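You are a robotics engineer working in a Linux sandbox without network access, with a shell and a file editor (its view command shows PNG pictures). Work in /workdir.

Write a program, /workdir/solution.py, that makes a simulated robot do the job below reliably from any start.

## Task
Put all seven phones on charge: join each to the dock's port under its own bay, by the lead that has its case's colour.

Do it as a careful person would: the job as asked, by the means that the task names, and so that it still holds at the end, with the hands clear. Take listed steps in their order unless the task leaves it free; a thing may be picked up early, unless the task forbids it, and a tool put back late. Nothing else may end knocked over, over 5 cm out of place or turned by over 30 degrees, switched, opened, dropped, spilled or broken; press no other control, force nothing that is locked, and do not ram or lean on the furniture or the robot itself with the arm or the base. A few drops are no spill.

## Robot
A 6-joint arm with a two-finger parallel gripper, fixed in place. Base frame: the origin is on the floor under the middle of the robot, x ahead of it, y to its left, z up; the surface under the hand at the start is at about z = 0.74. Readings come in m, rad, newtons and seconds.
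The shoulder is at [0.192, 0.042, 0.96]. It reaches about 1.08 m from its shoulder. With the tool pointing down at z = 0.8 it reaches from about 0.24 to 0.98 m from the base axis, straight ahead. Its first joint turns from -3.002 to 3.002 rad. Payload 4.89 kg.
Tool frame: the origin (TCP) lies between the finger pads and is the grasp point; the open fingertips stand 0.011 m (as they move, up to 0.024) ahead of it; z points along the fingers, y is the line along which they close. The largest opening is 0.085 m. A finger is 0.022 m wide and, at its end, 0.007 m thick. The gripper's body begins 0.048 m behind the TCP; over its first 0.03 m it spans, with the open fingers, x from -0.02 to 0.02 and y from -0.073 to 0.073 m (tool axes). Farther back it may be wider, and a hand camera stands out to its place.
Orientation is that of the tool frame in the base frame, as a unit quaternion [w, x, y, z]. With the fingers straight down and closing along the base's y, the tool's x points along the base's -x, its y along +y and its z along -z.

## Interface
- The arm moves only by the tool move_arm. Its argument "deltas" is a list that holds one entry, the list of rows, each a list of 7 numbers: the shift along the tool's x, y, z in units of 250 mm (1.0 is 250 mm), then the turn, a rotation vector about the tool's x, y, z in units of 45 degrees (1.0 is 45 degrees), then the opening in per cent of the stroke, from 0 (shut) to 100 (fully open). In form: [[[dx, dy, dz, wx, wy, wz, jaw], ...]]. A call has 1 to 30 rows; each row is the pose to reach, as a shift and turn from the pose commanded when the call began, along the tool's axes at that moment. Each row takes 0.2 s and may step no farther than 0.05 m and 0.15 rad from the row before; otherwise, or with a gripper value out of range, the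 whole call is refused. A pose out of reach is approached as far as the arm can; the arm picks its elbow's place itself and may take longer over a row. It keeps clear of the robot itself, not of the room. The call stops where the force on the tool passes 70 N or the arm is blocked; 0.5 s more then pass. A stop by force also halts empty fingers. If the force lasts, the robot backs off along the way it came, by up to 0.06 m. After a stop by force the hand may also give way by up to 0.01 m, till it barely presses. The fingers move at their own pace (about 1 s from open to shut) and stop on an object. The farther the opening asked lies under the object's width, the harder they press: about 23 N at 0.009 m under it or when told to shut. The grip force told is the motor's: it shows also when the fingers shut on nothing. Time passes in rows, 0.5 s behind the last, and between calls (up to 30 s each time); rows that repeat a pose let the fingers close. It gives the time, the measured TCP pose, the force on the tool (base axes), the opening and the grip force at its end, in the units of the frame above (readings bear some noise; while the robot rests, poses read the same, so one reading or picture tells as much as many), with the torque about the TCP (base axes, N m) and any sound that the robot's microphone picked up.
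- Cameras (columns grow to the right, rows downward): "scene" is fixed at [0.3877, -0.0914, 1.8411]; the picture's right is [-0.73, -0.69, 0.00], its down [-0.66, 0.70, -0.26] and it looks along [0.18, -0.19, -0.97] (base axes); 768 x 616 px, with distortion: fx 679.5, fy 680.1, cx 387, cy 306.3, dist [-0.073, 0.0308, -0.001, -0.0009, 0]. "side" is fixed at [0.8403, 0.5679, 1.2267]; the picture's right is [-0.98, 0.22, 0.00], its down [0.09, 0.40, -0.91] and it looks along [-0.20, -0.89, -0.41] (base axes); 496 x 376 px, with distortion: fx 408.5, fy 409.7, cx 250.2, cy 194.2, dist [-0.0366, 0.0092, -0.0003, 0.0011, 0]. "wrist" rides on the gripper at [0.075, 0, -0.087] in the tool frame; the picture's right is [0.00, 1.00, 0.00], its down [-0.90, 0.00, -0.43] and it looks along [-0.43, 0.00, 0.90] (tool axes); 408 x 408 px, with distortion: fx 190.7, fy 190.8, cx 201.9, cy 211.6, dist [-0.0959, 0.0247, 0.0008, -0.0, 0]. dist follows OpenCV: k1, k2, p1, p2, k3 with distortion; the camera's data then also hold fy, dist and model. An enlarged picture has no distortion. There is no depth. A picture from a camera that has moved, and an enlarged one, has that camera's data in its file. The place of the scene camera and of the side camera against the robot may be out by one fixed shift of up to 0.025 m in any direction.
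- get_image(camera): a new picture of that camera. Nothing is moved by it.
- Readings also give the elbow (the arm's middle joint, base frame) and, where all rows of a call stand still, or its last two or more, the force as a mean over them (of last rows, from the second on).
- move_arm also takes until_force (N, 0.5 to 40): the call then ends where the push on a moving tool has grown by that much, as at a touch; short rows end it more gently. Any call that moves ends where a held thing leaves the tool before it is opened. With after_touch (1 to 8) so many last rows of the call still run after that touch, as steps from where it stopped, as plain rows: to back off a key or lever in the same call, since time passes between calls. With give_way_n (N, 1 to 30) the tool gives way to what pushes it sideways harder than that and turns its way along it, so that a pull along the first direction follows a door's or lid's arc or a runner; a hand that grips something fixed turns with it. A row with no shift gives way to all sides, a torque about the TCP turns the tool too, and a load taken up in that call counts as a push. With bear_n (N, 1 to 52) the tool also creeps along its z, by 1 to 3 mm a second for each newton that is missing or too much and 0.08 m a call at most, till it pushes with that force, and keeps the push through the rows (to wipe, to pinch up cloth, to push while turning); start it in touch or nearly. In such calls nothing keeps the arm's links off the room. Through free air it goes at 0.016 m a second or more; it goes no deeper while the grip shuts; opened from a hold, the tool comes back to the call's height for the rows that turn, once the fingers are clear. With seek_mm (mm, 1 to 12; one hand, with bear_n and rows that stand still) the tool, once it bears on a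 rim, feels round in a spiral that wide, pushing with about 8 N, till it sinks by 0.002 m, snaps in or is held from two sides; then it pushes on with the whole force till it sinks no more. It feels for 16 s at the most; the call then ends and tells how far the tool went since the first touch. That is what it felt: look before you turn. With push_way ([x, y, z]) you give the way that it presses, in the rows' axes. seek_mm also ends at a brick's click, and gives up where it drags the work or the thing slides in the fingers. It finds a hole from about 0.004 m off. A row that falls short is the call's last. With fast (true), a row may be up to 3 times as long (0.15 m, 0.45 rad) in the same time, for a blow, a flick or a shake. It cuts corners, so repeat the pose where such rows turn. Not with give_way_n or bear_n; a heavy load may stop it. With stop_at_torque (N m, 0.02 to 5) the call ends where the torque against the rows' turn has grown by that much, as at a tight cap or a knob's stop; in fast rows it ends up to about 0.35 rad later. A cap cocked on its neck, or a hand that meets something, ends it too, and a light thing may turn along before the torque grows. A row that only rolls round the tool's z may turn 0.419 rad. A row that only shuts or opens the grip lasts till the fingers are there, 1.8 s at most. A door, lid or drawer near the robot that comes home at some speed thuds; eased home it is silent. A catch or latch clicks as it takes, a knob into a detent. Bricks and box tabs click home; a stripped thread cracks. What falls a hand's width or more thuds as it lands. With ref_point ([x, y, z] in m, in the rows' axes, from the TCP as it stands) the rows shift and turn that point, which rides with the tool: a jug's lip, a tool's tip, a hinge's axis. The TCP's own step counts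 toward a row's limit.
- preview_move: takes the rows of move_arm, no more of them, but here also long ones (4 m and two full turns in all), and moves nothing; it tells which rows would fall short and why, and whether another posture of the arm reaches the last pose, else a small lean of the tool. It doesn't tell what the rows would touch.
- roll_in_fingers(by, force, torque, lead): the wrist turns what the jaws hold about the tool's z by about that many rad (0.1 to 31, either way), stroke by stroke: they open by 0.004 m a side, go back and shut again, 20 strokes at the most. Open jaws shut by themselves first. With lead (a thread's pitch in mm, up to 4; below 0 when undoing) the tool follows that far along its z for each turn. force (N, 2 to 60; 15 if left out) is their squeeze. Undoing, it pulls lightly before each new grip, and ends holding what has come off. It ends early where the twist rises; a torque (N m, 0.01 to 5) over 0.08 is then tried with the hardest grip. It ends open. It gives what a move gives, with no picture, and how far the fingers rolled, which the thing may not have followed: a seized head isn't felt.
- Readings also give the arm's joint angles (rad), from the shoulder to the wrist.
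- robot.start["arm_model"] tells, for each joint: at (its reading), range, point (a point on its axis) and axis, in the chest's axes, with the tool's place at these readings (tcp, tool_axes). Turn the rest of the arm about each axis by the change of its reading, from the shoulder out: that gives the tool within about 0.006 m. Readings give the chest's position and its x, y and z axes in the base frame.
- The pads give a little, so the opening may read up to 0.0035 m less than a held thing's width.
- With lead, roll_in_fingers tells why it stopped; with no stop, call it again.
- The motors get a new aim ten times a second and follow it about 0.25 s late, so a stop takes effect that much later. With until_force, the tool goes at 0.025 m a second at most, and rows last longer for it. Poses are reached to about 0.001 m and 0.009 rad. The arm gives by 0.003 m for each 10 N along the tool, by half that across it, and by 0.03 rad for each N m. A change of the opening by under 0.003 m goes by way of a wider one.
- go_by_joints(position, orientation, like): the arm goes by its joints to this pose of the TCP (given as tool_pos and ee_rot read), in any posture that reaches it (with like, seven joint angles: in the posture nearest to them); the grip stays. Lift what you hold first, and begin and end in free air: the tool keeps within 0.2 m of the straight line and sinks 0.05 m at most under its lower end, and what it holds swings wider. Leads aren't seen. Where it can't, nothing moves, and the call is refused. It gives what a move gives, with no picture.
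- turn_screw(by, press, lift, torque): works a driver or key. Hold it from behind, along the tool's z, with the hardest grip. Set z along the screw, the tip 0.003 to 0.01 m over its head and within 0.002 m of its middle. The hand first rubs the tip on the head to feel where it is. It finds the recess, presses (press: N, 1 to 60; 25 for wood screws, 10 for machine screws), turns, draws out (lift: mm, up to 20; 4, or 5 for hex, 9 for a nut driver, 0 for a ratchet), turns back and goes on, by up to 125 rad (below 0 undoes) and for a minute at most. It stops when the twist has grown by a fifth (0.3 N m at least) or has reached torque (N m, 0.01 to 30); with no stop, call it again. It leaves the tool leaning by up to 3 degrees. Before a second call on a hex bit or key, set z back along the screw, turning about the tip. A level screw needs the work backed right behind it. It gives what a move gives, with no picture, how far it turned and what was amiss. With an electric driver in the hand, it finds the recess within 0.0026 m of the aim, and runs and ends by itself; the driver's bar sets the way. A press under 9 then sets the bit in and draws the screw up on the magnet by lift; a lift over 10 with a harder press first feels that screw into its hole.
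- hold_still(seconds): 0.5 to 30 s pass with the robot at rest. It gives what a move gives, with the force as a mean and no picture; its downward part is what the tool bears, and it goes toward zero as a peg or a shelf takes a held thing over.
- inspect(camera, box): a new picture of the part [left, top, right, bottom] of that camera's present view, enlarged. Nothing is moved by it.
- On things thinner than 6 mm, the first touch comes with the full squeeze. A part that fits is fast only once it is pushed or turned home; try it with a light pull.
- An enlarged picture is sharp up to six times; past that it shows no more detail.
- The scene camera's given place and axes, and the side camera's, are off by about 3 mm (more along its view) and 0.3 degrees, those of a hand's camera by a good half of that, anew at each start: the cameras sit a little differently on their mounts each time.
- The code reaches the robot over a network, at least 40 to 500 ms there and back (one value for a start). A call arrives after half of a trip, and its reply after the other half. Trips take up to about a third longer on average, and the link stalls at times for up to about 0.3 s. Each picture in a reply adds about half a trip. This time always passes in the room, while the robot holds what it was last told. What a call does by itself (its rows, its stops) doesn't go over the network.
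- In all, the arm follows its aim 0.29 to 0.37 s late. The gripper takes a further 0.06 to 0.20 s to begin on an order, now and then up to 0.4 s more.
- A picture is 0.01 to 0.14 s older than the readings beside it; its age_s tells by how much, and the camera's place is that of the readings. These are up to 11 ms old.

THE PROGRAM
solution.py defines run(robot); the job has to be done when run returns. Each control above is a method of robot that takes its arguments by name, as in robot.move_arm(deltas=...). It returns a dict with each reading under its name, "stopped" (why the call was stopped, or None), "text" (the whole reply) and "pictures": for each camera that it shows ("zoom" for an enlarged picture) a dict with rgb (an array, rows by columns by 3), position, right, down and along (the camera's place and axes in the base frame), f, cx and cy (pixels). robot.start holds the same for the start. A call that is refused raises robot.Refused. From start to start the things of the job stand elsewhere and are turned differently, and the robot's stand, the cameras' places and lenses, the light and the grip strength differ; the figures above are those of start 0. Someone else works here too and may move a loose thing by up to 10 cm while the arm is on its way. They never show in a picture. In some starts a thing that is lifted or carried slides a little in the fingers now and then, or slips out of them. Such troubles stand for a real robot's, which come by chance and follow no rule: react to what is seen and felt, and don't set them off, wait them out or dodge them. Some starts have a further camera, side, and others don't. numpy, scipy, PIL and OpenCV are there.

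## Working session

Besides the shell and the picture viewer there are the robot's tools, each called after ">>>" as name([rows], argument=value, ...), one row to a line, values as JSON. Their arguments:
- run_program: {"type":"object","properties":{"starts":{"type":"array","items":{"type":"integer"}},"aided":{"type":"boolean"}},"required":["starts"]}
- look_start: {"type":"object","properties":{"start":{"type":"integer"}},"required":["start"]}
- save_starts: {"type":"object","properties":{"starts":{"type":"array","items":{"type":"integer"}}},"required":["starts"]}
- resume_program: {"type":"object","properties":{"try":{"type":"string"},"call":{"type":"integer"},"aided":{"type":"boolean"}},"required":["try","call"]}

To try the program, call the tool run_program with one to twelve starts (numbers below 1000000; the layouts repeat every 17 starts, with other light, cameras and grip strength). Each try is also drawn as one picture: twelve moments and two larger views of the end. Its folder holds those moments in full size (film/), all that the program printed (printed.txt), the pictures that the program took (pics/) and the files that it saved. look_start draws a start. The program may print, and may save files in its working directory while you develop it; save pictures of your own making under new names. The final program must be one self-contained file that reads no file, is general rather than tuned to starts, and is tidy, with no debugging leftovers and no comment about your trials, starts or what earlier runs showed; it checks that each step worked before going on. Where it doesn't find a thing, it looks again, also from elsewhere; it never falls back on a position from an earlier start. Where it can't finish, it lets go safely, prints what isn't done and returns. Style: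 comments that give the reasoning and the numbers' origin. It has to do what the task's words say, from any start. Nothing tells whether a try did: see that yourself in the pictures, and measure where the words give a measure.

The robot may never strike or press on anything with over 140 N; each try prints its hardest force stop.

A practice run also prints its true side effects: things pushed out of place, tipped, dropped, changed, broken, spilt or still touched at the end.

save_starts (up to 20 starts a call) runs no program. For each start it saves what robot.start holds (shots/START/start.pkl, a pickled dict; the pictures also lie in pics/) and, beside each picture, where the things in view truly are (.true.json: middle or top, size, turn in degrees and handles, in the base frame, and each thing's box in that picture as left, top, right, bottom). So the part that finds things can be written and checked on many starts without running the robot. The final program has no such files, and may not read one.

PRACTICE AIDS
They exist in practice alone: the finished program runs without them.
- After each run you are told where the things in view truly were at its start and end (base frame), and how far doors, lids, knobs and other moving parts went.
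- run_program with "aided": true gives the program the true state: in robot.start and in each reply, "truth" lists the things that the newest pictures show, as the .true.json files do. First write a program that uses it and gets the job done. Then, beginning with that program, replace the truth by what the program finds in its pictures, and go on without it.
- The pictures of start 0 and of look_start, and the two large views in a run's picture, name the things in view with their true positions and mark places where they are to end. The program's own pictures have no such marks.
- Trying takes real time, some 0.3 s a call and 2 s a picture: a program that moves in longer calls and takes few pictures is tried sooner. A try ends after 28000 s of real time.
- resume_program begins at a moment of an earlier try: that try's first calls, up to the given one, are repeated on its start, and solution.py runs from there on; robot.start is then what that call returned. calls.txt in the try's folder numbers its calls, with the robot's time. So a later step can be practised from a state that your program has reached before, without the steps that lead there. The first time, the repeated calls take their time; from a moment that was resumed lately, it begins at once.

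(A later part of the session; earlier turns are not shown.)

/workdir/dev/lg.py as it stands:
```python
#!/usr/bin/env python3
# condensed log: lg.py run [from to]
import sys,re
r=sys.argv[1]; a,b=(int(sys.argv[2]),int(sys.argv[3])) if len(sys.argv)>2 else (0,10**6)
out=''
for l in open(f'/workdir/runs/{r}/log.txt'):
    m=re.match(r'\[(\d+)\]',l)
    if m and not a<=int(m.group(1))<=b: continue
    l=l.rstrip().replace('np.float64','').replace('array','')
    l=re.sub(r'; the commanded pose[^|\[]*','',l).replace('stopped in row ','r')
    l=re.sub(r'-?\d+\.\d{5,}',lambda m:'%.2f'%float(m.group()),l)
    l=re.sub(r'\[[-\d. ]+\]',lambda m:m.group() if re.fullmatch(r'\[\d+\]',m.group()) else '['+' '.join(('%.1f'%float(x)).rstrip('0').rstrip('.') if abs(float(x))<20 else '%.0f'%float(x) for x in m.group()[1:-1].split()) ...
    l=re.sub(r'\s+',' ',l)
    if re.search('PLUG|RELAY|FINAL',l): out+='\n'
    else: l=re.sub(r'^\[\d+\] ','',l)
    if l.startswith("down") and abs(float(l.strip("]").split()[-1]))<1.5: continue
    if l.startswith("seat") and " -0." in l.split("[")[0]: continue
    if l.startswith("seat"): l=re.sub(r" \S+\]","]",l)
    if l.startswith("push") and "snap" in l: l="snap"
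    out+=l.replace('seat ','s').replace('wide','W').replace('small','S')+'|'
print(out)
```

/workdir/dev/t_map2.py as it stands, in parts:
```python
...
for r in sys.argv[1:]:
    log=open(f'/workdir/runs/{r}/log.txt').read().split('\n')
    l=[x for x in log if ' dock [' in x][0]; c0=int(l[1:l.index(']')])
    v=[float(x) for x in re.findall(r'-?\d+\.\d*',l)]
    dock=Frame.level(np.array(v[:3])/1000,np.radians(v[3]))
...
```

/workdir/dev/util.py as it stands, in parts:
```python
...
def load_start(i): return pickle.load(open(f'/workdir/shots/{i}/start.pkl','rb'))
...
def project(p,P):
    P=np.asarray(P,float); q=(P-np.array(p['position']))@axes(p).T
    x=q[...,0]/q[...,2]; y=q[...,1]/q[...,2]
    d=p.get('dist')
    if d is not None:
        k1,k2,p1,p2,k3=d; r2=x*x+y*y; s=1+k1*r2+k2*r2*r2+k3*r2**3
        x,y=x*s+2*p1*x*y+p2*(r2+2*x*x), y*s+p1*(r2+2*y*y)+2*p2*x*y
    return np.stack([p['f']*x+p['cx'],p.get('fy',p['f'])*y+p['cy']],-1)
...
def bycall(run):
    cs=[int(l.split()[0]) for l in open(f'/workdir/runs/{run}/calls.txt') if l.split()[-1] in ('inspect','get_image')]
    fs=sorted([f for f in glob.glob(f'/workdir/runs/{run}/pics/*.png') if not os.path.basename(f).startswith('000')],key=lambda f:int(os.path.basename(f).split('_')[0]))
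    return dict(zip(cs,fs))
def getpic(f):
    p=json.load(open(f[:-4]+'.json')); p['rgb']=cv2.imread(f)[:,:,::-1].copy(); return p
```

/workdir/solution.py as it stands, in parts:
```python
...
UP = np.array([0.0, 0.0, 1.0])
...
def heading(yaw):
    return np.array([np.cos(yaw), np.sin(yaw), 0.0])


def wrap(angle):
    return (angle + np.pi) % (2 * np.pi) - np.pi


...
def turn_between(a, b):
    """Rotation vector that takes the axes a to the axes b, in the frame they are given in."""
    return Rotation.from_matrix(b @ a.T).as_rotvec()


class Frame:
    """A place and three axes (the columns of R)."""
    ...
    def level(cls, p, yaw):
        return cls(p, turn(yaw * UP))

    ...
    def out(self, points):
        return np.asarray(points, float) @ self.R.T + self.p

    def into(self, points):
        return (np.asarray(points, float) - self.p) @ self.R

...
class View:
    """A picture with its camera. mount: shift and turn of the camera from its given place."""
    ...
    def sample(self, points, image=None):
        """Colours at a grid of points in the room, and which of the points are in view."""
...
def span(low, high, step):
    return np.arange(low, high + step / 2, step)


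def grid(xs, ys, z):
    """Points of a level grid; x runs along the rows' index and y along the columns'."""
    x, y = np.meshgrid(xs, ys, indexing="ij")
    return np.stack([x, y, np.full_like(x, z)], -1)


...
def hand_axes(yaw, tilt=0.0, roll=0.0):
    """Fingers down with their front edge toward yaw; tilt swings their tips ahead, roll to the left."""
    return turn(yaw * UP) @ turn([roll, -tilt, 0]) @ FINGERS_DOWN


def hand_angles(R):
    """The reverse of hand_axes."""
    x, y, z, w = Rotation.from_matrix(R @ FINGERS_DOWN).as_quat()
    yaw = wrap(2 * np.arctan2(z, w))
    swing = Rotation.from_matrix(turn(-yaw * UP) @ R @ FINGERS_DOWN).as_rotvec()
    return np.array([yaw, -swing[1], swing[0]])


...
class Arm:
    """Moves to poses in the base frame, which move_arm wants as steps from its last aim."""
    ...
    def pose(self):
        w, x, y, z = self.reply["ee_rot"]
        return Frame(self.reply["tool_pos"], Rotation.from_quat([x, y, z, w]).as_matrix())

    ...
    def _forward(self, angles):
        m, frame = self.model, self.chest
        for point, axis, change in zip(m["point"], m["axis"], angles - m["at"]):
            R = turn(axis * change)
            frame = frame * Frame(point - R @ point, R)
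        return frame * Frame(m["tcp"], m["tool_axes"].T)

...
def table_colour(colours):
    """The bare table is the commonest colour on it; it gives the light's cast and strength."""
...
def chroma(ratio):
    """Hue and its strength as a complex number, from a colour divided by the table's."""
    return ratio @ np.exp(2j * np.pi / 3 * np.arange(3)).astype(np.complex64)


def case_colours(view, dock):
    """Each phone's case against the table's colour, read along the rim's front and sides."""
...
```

```bash
cd /workdir && cat > /tmp/t.py <<'E'
import sys,os,re,pickle; sys.path[:0]=['/workdir/dev','/workdir']
from util import *
os.chdir('/tmp')
from solution import *
class R: start=load_start(17)
arm=Arm(R)
np.set_printoptions(precision=3)
for k,v in arm.model.items(): print(k,v.tolist())
print(R.start['elbow'],R.start['joint angles'])
def ik(pose):
    low,high=arm.model['range'].T; free=high>low
    a=np.array(R.start['joint angles'],float); g=a[free]
    g[0]+=wrap(np.arctan2(pose.p[1],pose.p[0])-np.arctan2(arm.aim.p[1],arm.aim.p[0])); g[-1]=wrap(g[0]-hand_angles(pose.R)[0])
    def miss(q):
        a[free]=q; got=arm._forward(a); return np.r_[got.p-pose.p,0.3*turn_between(got.R,pose.R)]
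    f=least_squares(miss,g); miss(f.x); return a.copy()
for z,rows in ((.764,{-70:.28,-75:.36,-80:.38,-85:.46,-90:.52,-95:.58,-100:.64,-105:.70}),(.875,{-75:.34,-80:.40,-85:.42,-90:.58,-95:.64,-100:.7}),(1.03,{-75:.32,-80:.40,-85:.44,-90:.44,-95:.68,-100:.7})):
    for b,r in rows.items():
        p=(r+.01)*heading(np.radians(b))+z*UP
        print(z,b,r,p[:2],ik(Frame(p,hand_axes(-.785))))
E
python3 /tmp/t.py; grep -E "^-(90|100|110) 0.875 -45" runs/016_start17/probe.txt
```

```text
at [-1.18264, -0.22864, 0.0, 1.99404, 1.7661, 1.57167, -1.18421]
range [[-2.96706, 2.96706], [-1.65806, 1.95477], [0.0, 0.0], [0.03491, 2.86234], [-1.15192, 4.76475], [-2.96706, 2.96706], [-3.05433, 3.05433]]
point [[0.06, 0.0, 0.0], [0.1877, 0.0522, 0.0], [0.1877, 0.0522, 0.0], [0.03, 0.0918, 0.4139], [0.1756, -0.2642, 0.3382], [0.2931, -0.2161, 0.3382], [0.3309, -0.3088, 0.2382]]
axis [[0.0, 0.0, 1.0], [0.9256, 0.3785, 0.0], [0.0, 0.0, 0.0], [0.9256, 0.3785, 0.0], [-0.9256, -0.3785, 0.0], [-0.3785, 0.9256, -0.0008], [-0.0005, -0.001, -1.0]]
slides [0.0, 0.0, 0.0, 0.0, 0.0, 0.0, 0.0]
tcp [0.3309, -0.3089, 0.0962]
tool_axes [[-1.0, -0.0015, 0.0005], [-0.0015, 1.0, -0.001], [-0.0005, -0.001, -1.0]]
[0.0292, 0.0905, 1.3758] [-1.183, -0.229, 0.0, 1.993, 1.766, 1.571, -1.183]
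0.764 -70 0.28 [ 0.099 -0.273] [-1.937  0.081  0.     2.787  2.868  1.571 -1.151]
0.764 -75 0.36 [ 0.096 -0.357] [-1.854  0.23   0.     2.557  2.787  1.571 -1.068]
0.764 -80 0.38 [ 0.068 -0.384] [-1.907  0.269  0.     2.488  2.758  1.571 -1.122]
0.764 -85 0.46 [ 0.041 -0.468] [-1.902  0.397  0.     2.254  2.651  1.571 -1.116]
0.764 -90 0.52 [ 0.   -0.53] [-1.938  0.494  0.     2.068  2.562  1.571 -1.152]
0.764 -95 0.58 [-0.051 -0.588] [-1.984  0.594  0.     1.872  2.467  1.571 -1.199]
0.764 -100 0.64 [-0.113 -0.64 ] [-2.038  0.7    0.     1.662  2.362  1.571 -1.253]
0.764 -105 0.7 [-0.184 -0.686] [-2.098  0.816  0.     1.431  2.247  1.571 -1.313]
0.875 -75 0.34 [ 0.091 -0.338] [-1.887 -0.193  0.     2.489  2.296  1.571 -1.101]
0.875 -80 0.4 [ 0.071 -0.404] [-1.882 -0.013  0.     2.336  2.323  1.571 -1.096]
0.875 -85 0.42 [ 0.037 -0.428] [-1.941  0.049  0.     2.273  2.321  1.571 -1.156]
0.875 -90 0.58 [ 0.   -0.59] [-1.9    0.396  0.     1.818  2.214  1.571 -1.115]
0.875 -95 0.64 [-0.057 -0.648] [-1.954  0.526  0.     1.612  2.138  1.571 -1.169]
0.875 -100 0.7 [-0.123 -0.699] [-2.014  0.662  0.     1.381  2.043  1.571 -1.229]
1.03 -75 0.32 [ 0.085 -0.319] [-1.924 -0.48   0.     2.217  1.737  1.571 -1.139]
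1.03 -80 0.4 [ 0.071 -0.404] [-1.882 -0.232  0.     2.065  1.833  1.571 -1.096]
1.03 -85 0.44 [ 0.039 -0.448] [-1.921 -0.113  0.     1.969  1.856  1.571 -1.135]
1.03 -90 0.44 [ 0.   -0.45] [-2.003 -0.1    0.     1.957  1.857  1.571 -1.218]
1.03 -95 0.68 [-0.06  -0.687] [-1.937  0.485  0.     1.25   1.735  1.571 -1.152]
1.03 -100 0.7 [-0.123 -0.699] [-2.014  0.548  0.     1.152  1.7    1.571 -1.229]
-90 0.875 -45 "would fall short: row 7, 8, 9, 10, 11, 12, 13, 14, 15, 16, 17, 18, 19, 20, 21, 22, 23 (row 7: the arm would meet the robot's body; short by 0.013 m and 0.0 rad; no clear posture reaches the last pose from here; it does with the tool turned by [0.0, 0.262, 0.0] rad about the base axes)"
-100 0.875 -45 "would fall short: row 1, 2, 3, 4, 5, 6, 7, 8, 9, 10, 11, 12, 13, 14, 15, 16, 17, 18, 19, 20, 21, 22, 23 (row 1: the arm would meet the robot's body; short by 0.04 m and 0.0 rad; no clear posture reaches the last pose from here; it does with the tool turned by [0.0, 0.524, 0.0] rad about the base axes)"
-110 0.875 -45 "would fall short: row 1, 2, 3, 4, 5, 6, 7, 8, 9, 10, 11, 12, 13, 14, 15, 16, 17, 18, 19, 20, 21, 22, 23 (row 1: the arm would meet the robot's body; short by 0.195 m and 0.0 rad; no clear posture reaches the last pose from here)"
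```

View /workdir/runs/016_start12/film.png

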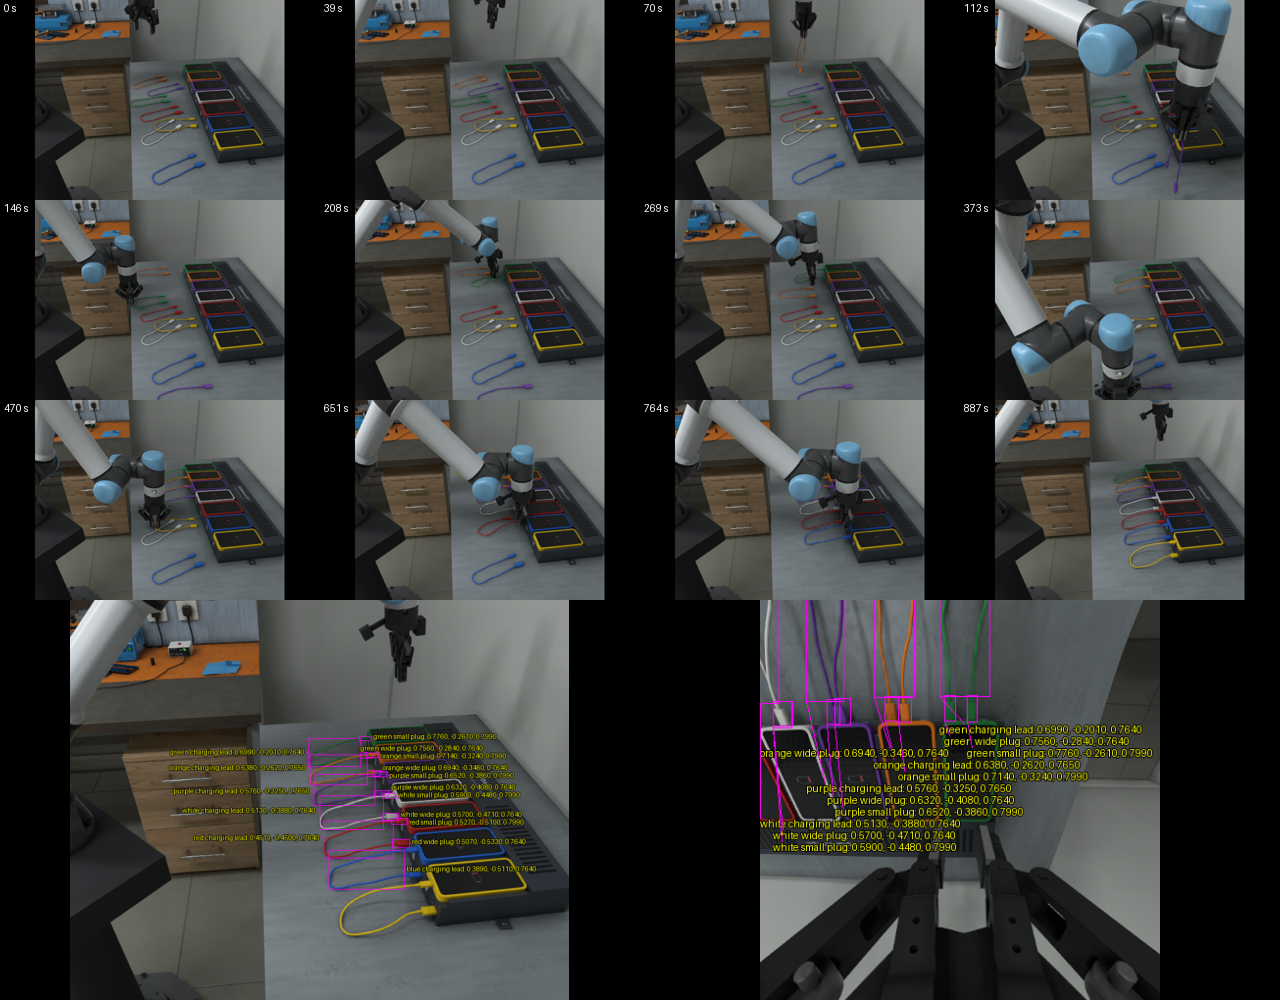

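```bash
cd /workdir && for s in 1 9 10 6 2 5 7 11 12; do echo "== $s"; python3 dev/lg.py 016_start$s | grep -vE '^\[[0-9]+\] PLUG [0-9] [WS] \[[-0-9. ]+\]\|plug 0\.(8[5-9]|9)[0-9]* \[[^|]*\] \[[-0-9. ]+\] -?[0-9]+ 0\.0\|grip [0-9.]+ [0-9]+\|snap\|[^B>]*$' | grep -v FINAL | sed -E 's/under \[\] //; s/\|cable 0 0.[78][0-9]* \[[-0-9. ]+\]//; s/\|pinch 0.00[23][0-9]*//' | cut -c1-260; done
```

```text
== 1
dock 0.75 [557 -349 740] -45.0|dock 0.73 [556 -347 740] -45.0|table 740.23 0.04 edge -0.29|fit 20 20 0.19 [1.2 0 1.6 -1 1.2 0] [0.2 0 -0.1]|dock [560 -348 740] -44.98|
[26] RELAY 1 for 0 from [-270 224] to 350 385 False|laid [-93 -33 0] [-95 35 -3] 385 [-34 39]|BRUSH 2 [-102 193] -36 185|down [0.8 0.4 1.5]|BRUSH 2 [-225 266] -30 185|down [0.3 0.6 2.2]|
[46] RELAY 2 for 0 from [-220 302] to -420 381 False|laid [-46 24 -0] [-62 -44 -3] 385 [-47 30]|
[61] RELAY 0 for 0 from [-250 94] to 224 381 False|laid [-93 -29 7] [-93 34 1] 381 [-35 37]|
[95] RELAY 1 for 1 from [-257 351] to 136 385 False|laid [-89 -28 3] [-96 37 0] 385 [-34 37]|
[131] RELAY 4 for 2 from [-222 -40] to -530 381 True|laid [-57 -46 -9] [-56 35 -1] 385 [-49 36]|
[146] RELAY 2 for 2 from [-216 -409] to 48 385 True|laid [-94 -37 -1] [-94 30 -5] 381 [-37 36]|
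[183] RELAY 3 for 3 from [-258 -134] to -40 377 True|cable 0 0.67 [-1.2 -1.2]|laid [-94 -37 -1] [-93 35 -3] 381 [-38 36]|
[217] RELAY 6 for 4 from [-260 -207] to -420 385 True|laid [-54 -24 9] [-60 30 -6] 385 [-32 36]|
[231] RELAY 4 for 4 from [-220 -532] to -128 385 True|laid [-98 -38 0] [-93 31 -1] 381 [-38 32]|
[267] RELAY 5 for 5 from [-261 -294] to -216 381 True|laid [-94 -33 4] [-93 29 -3] 385 [-35 32]|
[301] RELAY 6 for 6 from [-220 -423] to -304 385 True|laid [-93 -36 0] [-90 27 -6] 385 [-36 33]|
== 9
dock 0.76 [454 -594 740] -45.0|dock 0.73 [453 -592 740] -45.5|table 740.13 0.04 edge -0.29|fit 20 20 0.13 [-0.5 0.3 -2.2 -0.9 1.2 -3.2] [-0.1 -0 0.1]|dock [455 -595 740] -44.97|
[26] RELAY 2 for 0 from [-216 163] to -180 389 True|laid [-100 -34 1] [-94 35 0] 385 [-38 39]|
[40] RELAY 0 for 0 from [-295 49] to 224 377 True|laid [-90 -28 8] [-92 36 0] 381 [-34 36]|
[76] RELAY 1 for 1 from [-130 418] to 136 369 False|laid [-90 -45 -5] [-79 28 -5] 385 [-48 36]|
[112] RELAY 4 for 2 from [-284 -47] to 350 385 True|laid [-95 -39 0] [-95 45 6] 381 [-39 47]|
[126] RELAY 2 for 2 from [-260 -177] to 48 385 True|laid [-94 -25 10] [-95 38 0] 385 [-34 38]|BRUSH 3 [-114 -83] -30 177|BRUSH 3 [-230 -12] -27 177|down [-0.3 0.1 2.4]|
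[148] RELAY 3 for 2 from [-243 5.4] to -80 381 True|cable 0 0.68 [-0.6 -0.6]|laid [-88 37 -3] [-99 -47 -3] 381 [-47 39]|
[182] RELAY 3 for 3 from [-252 -70] to -40 381 True|cable 0 0.6 [-1.2 -0]|laid [-97 -36 3] [-95 38 -5] 381 [-37 40]|
[217] RELAY 6 for 4 from [-213 -181] to -260 385 True|laid [-96 -46 -6] [-94 36 -2] 385 [-49 40]|
[229] RELAY 4 for 4 from [-255 350] to -128 381 False|laid [-93 -32 0] [-92 34 -0] 381 [-33 34]|
[266] RELAY 6 for 5 from [-257 -255] to 350 385 True|laid [-94 -35 0] [-93 31 -4] 385 [-37 36]|
[281] RELAY 5 for 5 from [-191 -412] to -216 385 True|laid [-93 -34 0] [-93 29 -1] 381 [-35 33]|
[317] RELAY 6 for 6 from [-257 350] to -304 385 False|laid [-91 -28 2] [-93 36 -4] 385 [-32 40]|
== 10
dock 0.71 [698 -345 740] -45.0|dock 0.71 [698 -343 740] -45.0|table 740.23 0.04 edge -0.29|fit 20 20 0.37 [-0.6 2.4 -0.8 -1.9 0.5 -0.4] [0 -0.1 -0.1]|dock [702 -348 740] -45.01|
[26] RELAY 1 for 0 from [-315 222] to 350 381 False|down [0.2 0.1 2.3]|laid [-92 -36 0] [-96 43 1] 381 [-36 43]|
[38] RELAY 2 for 0 from [-204 162] to -400 385 False|laid [-90 -27 6] [-94 35 -1] 385 [-31 38]|
[53] RELAY 0 for 0 from [-283 112] to 224 377 False|laid [-91 -28 5] [-90 38 1] 381 [-34 41]|
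[89] RELAY 1 for 1 from [-255 350] to 136 385 False|laid [-92 -29 0] [-97 40 -1] 381 [-32 40]|
[125] RELAY 3 for 2 from [-293 -114] to 350 377 True|laid [-93 -34 1] [-89 43 2] 381 [-35 43]|
[139] RELAY 4 for 2 from [-241 -57] to -500 381 False|laid [-58 -31 5] [-59 37 0] 381 [-34 37]|
[154] RELAY 2 for 2 from [-257 -402] to 48 385 True|laid [-92 -31 5] [-93 32 -1] 385 [-33 35]|
[190] RELAY 3 for 3 from [-251 353] to -40 381 False|cable 0 0.6 [-0 1.2]|laid [-95 -27 5] [-100 47 1] 377 [-34 47]|
[226] RELAY 5 for 4 from [-254 -279] to -330 385 True|cable -27 0.68 [-0.6 -0.6]|laid [-149 -66 -24] [-113 9 -7] 381 [-71 39]|
[238] RELAY 4 for 4 from [-219 -502] to -128 385 True|laid [-98 -35 5] [-94 34 0] 381 [-38 34]|
[274] RELAY 6 for 5 from [-60 -387] to -460 385 False|laid [-56 -32 0] [-59 34 -8] 385 [-33 40]|
[288] RELAY 5 for 5 from [-286 -307] to -216 385 True|laid [-98 -32 10] [-92 31 0] 385 [-40 32]|
[313] PLUG 5 S [-58 -167]|plug 0.84 [(0.71)] [-42 -162] -2 0.0|grip 0.0125 5|snap|s5 W 0.91 [1.2]|s5 S 0.91 [1.8]|
[324] RELAY 6 for 6 from [-221 -461] to -304 385 True|laid [-96 -41 0] [-92 35 -5] 385 [-41 39]|
== 6
dock 0.74 [698 -348 740] -45.5|dock 0.7 [696 -348 740] -45.0|table 740.23 0.04 edge -0.29|fit 20 20 0.15 [1.2 1.4 -3.5 -0.2 2.5 -2.6] [0.1 0 -0.1]|dock [701 -349 740] -44.98|
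[26] RELAY 1 for 0 from [-291 244] to 350 381 False|laid [-88 -30 6] [-94 33 -7] 385 [-34 39]|
[38] RELAY 2 for 0 from [-298 190] to -480 381 False|laid [-50 -26 8] [-57 38 0] 385 [-33 38]|
[53] RELAY 0 for 0 from [-249 123] to 224 381 False|laid [-93 -28 9] [-95 35 0] 381 [-35 35]|
[89] RELAY 1 for 1 from [-254 348] to 136 385 False|laid [-93 -37 0] [-91 32 -2] 385 [-37 35]|
[125] RELAY 6 for 2 from [-278 -82] to -580 385 False|pinch 0.0017|laid [-60 -35 -1] [-60 41 1] 385 [-35 44]|
[139] RELAY 2 for 2 from [-217 -485] to 48 385 True|laid [-95 -35 4] [-94 29 -1] 385 [-37 33]|
[176] RELAY 3 for 3 from [-301 -50] to -180 377 False|laid [-94 -37 -0] [-92 36 0] 377 [-37 36]|
[188] RELAY 4 for 3 from [-223 -89] to 350 381 False|laid [-91 -38 -3] [-90 32 -0] 385 [-41 33]|
[202] RELAY 3 for 3 from [-252 -175] to -40 381 True|cable 0 0.68 [-1.2 -0.6]|laid [-92 -29 9] [-94 35 -0] 381 [-36 35]|
[238] RELAY 4 for 4 from [-254 349] to -128 385 False|laid [-92 -31 2] [-93 35 0] 381 [-33 35]|
[275] RELAY 5 for 5 from [-263 -403] to -216 381 True|laid [-94 -36 0] [-91 31 -1] 381 [-36 34]|
[311] RELAY 6 for 6 from [-224 -578] to -304 385 True|laid [-92 -28 6] [-93 25 -6] 381 [-32 32]|
== 2
dock 0.81 [700 -346 740] -45.0|dock 0.73 [699 -344 740] -45.0|table 740.33 0.04 edge -0.29|fit 20 20 0.27 [-1.5 2 0.7 -1.7 2.2 -1.2] [-0 -0.1 0]|dock [702 -348 740] -45.00|
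[26] RELAY 1 for 0 from [-201 199] to 350 385 False|laid [-91 -26 6] [-92 34 -2] 385 [-32 37]|
[38] RELAY 2 for 0 from [-206 136] to -540 389 False|cable 6 0.81 [-0.6 -0]|laid [-77 -41 38] [-100 12 48] 385 [-61 27]|
[53] RELAY 0 for 0 from [-295 126] to 224 377 False|laid [-93 -31 6] [-90 34 -2] 381 [-35 37]|
[89] RELAY 1 for 1 from [-255 349] to 136 385 False|laid [-91 -28 6] [-95 31 -5] 385 [-33 37]|
[125] RELAY 4 for 2 from [-207 23] to 350 385 False|laid [-92 -32 6] [-89 32 -2] 385 [-36 35]|
[139] RELAY 2 for 2 from [-232 -549] to 48 385 True|laid [-114 -59 30] [-127 4 39] 381 [-75 30]|
[154] RELAY 2 for 2 from [-259 47] to 48 381 False|laid [-112 -53 41] [-124 10 44] 385 [-73 30]|
[166] RELAY 2 for 2 from [-258 45] to 48 385 False|laid [-115 -62 27] [-128 5 35] 381 [-77 31]|
[200] RELAY 3 for 3 from [-263 -153] to -40 377 True|laid [-93 -33 5] [-91 36 -1] 381 [-35 37]|
[234] RELAY 6 for 4 from [-255 -211] to -540 385 True|laid [-58 -37 -3] [-61 38 -1] 385 [-39 39]|
[248] RELAY 4 for 4 from [-254 351] to -128 385 False|laid [-95 -33 1] [-99 38 0] 381 [-34 38]|
[274] PLUG 4 S [-66 -72]|plug 0.91 [(0.75)] [-57 -61] 11 0.0|grip 0.0123 5|snap|s4 W 0.91 [1.4]|s4 S 0.91 [1.8]|BRUSH 5 [15.5 -371] 31 329|BRUSH 5 [14.7 -423] 31 329|down [-0.2 0 1.9]|
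[290] RELAY 5 for 5 from [-101 -448] to -216 329 True|laid [-112 16 -7] [-135 -59 -9] 381 [-59 38]|
[305] RELAY 5 for 5 from [-278 -196] to -216 381 True|laid [-87 -23 8] [-96 45 -2] 385 [-29 47]|
[340] RELAY 6 for 6 from [-223 -539] to -304 385 True|laid [-92 -27 8] [-95 36 -1] 385 [-33 38]|
== 5
dock 0.78 [626 -349 740] -45.0|dock 0.72 [628 -349 740] -45.0|table 740.23 0.04 edge -0.29|fit 20 20 0.15 [0.3 0.2 -2.7 0.1 3.9 1.2] [0.1 0 -0.1]|dock [631 -348 740] -45.01|
[26] RELAY 0 for 0 from [-287 148] to -400 381 False|laid [-91 -25 8] [-92 36 0] 381 [-32 36]|
[41] RELAY 0 for 0 from [-253 -400] to 224 381 True|laid [-100 -35 0] [-91 27 0] 377 [-36 29]|
[78] RELAY 2 for 1 from [-167 -22] to -400 405 False|pinch 0.0018|laid [-119 55 13] [-94 -24 2] 385 [-37 60]|
[93] RELAY 1 for 1 from [-162 332] to 136 389 False|laid [-98 -35 6] [-96 36 0] 385 [-39 38]|
[129] RELAY 4 for 2 from [-244 8] to -500 385 False|laid [-63 -27 -13] [-62 52 -4] 381 [-31 56]|
[144] RELAY 2 for 2 from [-266 -419] to 48 385 False|laid [-98 -27 12] [-94 35 0] 385 [-35 36]|
[181] RELAY 3 for 3 from [-218 -59] to -40 381 False|cable 0 0.64 [-0.6 0.6]|laid [-94 -30 8] [-94 37 2] 381 [-36 40]|
[215] RELAY 4 for 4 from [-220 -498] to -128 385 True|laid [-98 -23 -20] [-100 53 -4] 381 [-28 57]|
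[240] PLUG 4 S [-66 -57]|plug 0.89 [(0.71)] [-73 -42] 24 0.147|plug 0.55 [(0.47)] [-87 -46] -169 0.155|
[242] UNPLUG 4 W|grip 0.0161 5|> None | pop | [-0.3 0.3 0.1] []|
[259] RELAY 4 for 4 from [-231 -118] to -128 385 False|laid [-101 -9 -12] [-100 41 -5] 381 [-22 45]|
[293] RELAY 6 for 5 from [-211 -253] to -400 385 True|laid [-94 -29 5] [-93 37 -3] 385 [-35 39]|
[307] RELAY 5 for 5 from [-201 -310] to -216 385 True|laid [-90 -25 6] [-93 33 -3] 385 [-30 34]|
[341] RELAY 6 for 6 from [-256 -398] to -304 385 True|laid [-92 -35 0] [-90 29 -4] 385 [-36 35]|
== 7
dock 0.73 [734 -380 740] -45.0|dock 0.72 [734 -382 740] -44.5|table 740.23 0.04 edge -0.29|fit 20 20 0.17 [-0.4 1.5 3.4 -1 1.1 3.2] [0.1 -0 -0.1]|dock [737 -383 740] -45.01|
[26] RELAY 2 for 0 from [-275 295] to -390 385 False|laid [-93 -38 -5] [-96 40 -1] 381 [-40 41]|
[41] RELAY 1 for 0 from [-196 205] to -490 385 False|laid [-64 41 0] [-56 -25 5] 381 [-33 41]|
[56] RELAY 0 for 0 from [-240 103] to 224 381 False|laid [-95 -25 6] [-97 35 0] 377 [-32 35]|
[90] RELAY 1 for 1 from [-221 -495] to 136 381 False|laid [-92 -33 1] [-91 38 -3] 385 [-35 40]|
[127] RELAY 4 for 2 from [-293 -8.8] to -500 381 False|laid [-55 -35 -1] [-54 34 0] 385 [-38 34]|
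[142] RELAY 2 for 2 from [-255 -391] to 48 381 True|laid [-93 -38 0] [-92 37 -1] 385 [-38 40]|
[178] RELAY 6 for 3 from [-258 -106] to -390 385 False|laid [-92 -26 6] [-98 39 0] 381 [-31 39]|
[192] RELAY 3 for 3 from [-215 -74] to -40 381 False|cable 0 0.69 [-1.2 0.6]|laid [-96 -31 4] [-96 38 0] 377 [-35 38]|
[226] RELAY 4 for 4 from [-219 -498] to -128 381 True|laid [-90 -34 4] [-88 30 -1] 385 [-36 31]|
[262] RELAY 5 for 5 from [-214 -307] to -216 385 True|laid [-93 -28 7] [-91 33 -2] 385 [-32 36]|
[296] RELAY 6 for 6 from [-256 -392] to -304 381 True|laid [-90 -32 0] [-91 38 -0] 381 [-32 40]|
== 11
dock 0.68 [629 -348 740] -45.0|dock 0.67 [628 -350 740] -44.5|table 740.33 0.04 edge -0.29|fit 20 20 0.2 [0.4 -0 -4.5 -0.5 0.2 0.7] [0.1 -0 -0.1]|dock [631 -349 740] -44.98|
[26] RELAY 2 for 0 from [-276 138] to 370 385 False|laid [-90 -31 7] [-93 40 1] 385 [-35 42]|
[40] RELAY 1 for 0 from [-220 182] to -400 389 False|laid [-90 -29 0] [-96 32 -5] 385 [-32 37]|
[55] RELAY 4 for 0 from [-268 62] to -500 385 False|laid [-61 -28 5] [-59 39 5] 381 [-34 40]|
[70] RELAY 0 for 0 from [-203 86] to 224 381 False|laid [-93 -32 2] [-91 35 -1] 381 [-36 35]|
[106] RELAY 1 for 1 from [-257 -403] to 136 385 True|laid [-96 -39 5] [-92 28 -6] 385 [-41 35]|
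[143] RELAY 2 for 2 from [-254 368] to 48 381 False|laid [-90 -17 6] [-90 39 0] 385 [-30 39]|
[179] RELAY 3 for 3 from [-224 -124] to -40 381 True|cable 0 0.68 [-0.6 -0]|laid [-117 -38 6] [-88 35 8] 381 [-42 35]|
[191] RELAY 3 for 3 from [-258 -23] to 350 381 False|cable 0 0.64 [-0.6 0.6]|laid [-94 -30 4] [-95 38 1] 381 [-38 38]|
[205] RELAY 6 for 3 from [-136 -53] to -600 405 False|laid [-58 -14 0] [-89 62 14] 385 [-36 66]|
[219] RELAY 3 for 3 from [-255 346] to -40 381 False|cable 0 0.6 [-0.6 1.2]|laid [-97 -38 0] [-93 33 -3] 381 [-38 34]|
[255] RELAY 4 for 4 from [-221 -501] to -128 385 True|laid [-95 -36 0] [-93 27 -4] 381 [-37 31]|
[280] PLUG 4 S [-60 -83]|plug 0.84 [(0.71)] [-45 -75] 0 0.0|grip 0.0124 5|snap|s4 W 0.91 [1]|s4 S 0.91 [1.4]|
[291] RELAY 5 for 5 from [-300 -314] to -216 381 True|laid [-93 -39 -5] [-92 28 -1] 381 [-41 31]|
[325] RELAY 6 for 6 from [-228 -628] to -304 373 True|laid [-91 -41 -0] [-90 33 -5] 381 [-41 39]|
== 12
dock 0.75 [594 -451 740] -45.0|dock 0.69 [596 -451 740] -45.0|table 740.13 0.04 edge -0.29|fit 20 20 0.23 [-2 -0.1 -1.4 0.1 -0.7 1.7] [0.1 0.1 -0.1]|dock [595 -454 740] -44.94|
[26] RELAY 1 for 0 from [-277 208] to 350 385 False|laid [-92 -32 0] [-93 34 -3] 385 [-34 37]|
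[38] RELAY 2 for 0 from [-210 132] to -430 389 False|laid [-57 -24 8] [-62 35 -0] 385 [-31 37]|
[53] RELAY 0 for 0 from [-297 65] to 224 377 False|laid [-93 -32 6] [-94 38 0] 377 [-37 38]|
[89] RELAY 1 for 1 from [-255 347] to 136 381 False|laid [-91 -37 -3] [-96 36 -1] 385 [-41 38]|
[125] RELAY 4 for 2 from [-254 -47] to -530 381 True|laid [-56 -32 7] [-59 38 0] 385 [-35 38]|
[140] RELAY 2 for 2 from [-223 -432] to 48 389 True|laid [-95 -36 -3] [-98 34 -0] 385 [-39 36]|
[177] RELAY 6 for 3 from [-200 -100] to 350 389 True|cable 3 0.81 [-0 -0]|laid [-103 -36 -2] [-106 38 1] 385 [-45 43]|
[191] RELAY 3 for 3 from [-253 -187] to -40 381 True|cable 0 0.6 [-0.6 0.6]|laid [-92 -29 7] [-96 35 -0] 381 [-35 35]|
[225] RELAY 4 for 4 from [-221 -532] to -128 385 True|laid [-96 -33 5] [-94 33 -0] 381 [-36 34]|
[261] RELAY 5 for 5 from [-228 -354] to -216 385 True|laid [-93 -30 5] [-92 29 -2] 385 [-33 32]|
[295] RELAY 6 for 6 from [-261 345] to -304 385 False|laid [-102 -4 6] [-101 39 -2] 385 [-34 45]|
```

```bash
cd /workdir && cat > dev/replay.py <<'E'
# helpers to replay a run's survey pictures offline
import sys,time,pickle,os,re; sys.path[:0]=['/workdir/dev','/workdir']
from util import *
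os.chdir('/tmp')
from solution import *
def setup(r):
    log=open(f'/workdir/runs/{r}/log.txt').read().split('\n')
    l=[x for x in log if ' dock [' in x][0]; c0=int(l[1:l.index(']')])
    v=[float(x) for x in re.findall(r'-?\d+\.\d*',l)]
    dock=Frame.level(np.array(v[:3])/1000,np.radians(v[3]))
    B=bycall(r); cs=list(B)
    cases=case_colours(View(getpic(B[cs[1]])),dock)
    surveys={}
    for c in cs:
        if c>c0:
            p=json.load(open(B[c][:-4]+'.json'))
            if dock.into(np.array(p['position']))[2]>0.33: surveys[c]=B[c]
    return dock,cases,surveys,B
E
cat > /tmp/t.py <<'E'
import sys; sys.path[:0]=['/workdir/dev']
from replay import *
import glob
for r in sorted(glob.glob('/workdir/runs/01[46]_start*')):
    r=os.path.basename(r)
    if r.endswith('17'): continue
    dock,cases,S,B=setup(r); out=[]
    for c in list(S)[:12]:
        v=View(getpic(S[c])); y=dock.into(v.camera.p)[1]
        P=grid(span(-.28,-.03,.001),span(y-.16,y+.16,.001),.003)
        rgb,seen=v.sample(dock.out(P)); t=table_colour(rgb[seen][::7]); ratio=rgb/t
        g=rgb.mean(-1); bg=cv2.medianBlur(np.clip(g,0,255).astype(np.uint8),31).astype(np.float32)
        w=(g-bg>14)&(abs(chroma(ratio))<.2)&seen
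        lab,n=ndimage.label(w); sz=ndimage.sum(w,lab,range(1,n+1))
        if n==0 or sz.max()<500: continue
        m=lab==1+sz.argmax(); ridge=m&(g>=cv2.dilate(g,np.ones((3,3),np.uint8))-3)
        lo=ridge&(bg<=np.percentile(bg[ridge],15)); hi=ridge&(bg>=np.percentile(bg[ridge],85))
        out.append('t%d: %d/%d %d/%d'%(t.mean(),np.median(g[lo]),np.median(bg[lo]),np.median(g[hi]),np.median(bg[hi])))
    print(r,'case',cases[3].mean().round(2),' | '.join(out[:4]))
E
python3 /tmp/t.py
```

```text
014_start0 case 1.54 t125: 198/118 204/138 | t127: 201/122 209/138
014_start1 case 1.59 t144: 221/136 229/148
014_start4 case 1.54 t161: 240/147 247/166 | t148: 224/137 231/154
014_start9 case 1.67 t123: 200/115 205/124 | t130: 218/121 217/132 | t133: 214/123 210/128 | t132: 202/114 210/133
016_start1 case 1.58 t143: 219/135 230/148
016_start10 case 1.5 t158: 251/158 251/168 | t150: 240/132 250/160
016_start11 case 1.52 t167: 254/163 254/184 | t154: 244/148 243/167
016_start12 case 1.67 t104: 190/108 196/118 | t132: 195/106 226/132
016_start2 case 1.39 t137: 234/146 229/157 | t136: 244/152 239/159
016_start3 case 1.66 t165: 148/131 163/147 | t161: 248/148 251/168
016_start5 case 1.58 t153: 228/130 246/154 | t158: 235/133 250/156
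016_start6 case 1.45 t177: 243/181 246/184 | t176: 245/185 246/195
016_start7 case 1.41 t180: 252/164 249/196
016_start8 case 1.43 t208: 254/206 254/224 | t197: 254/197 254/214 | t201: 254/218 254/233
016_start9 case 1.66 t123: 200/115 204/124 | t130: 218/122 216/132 | t133: 214/123 213/129 | t131: 203/116 213/132
```

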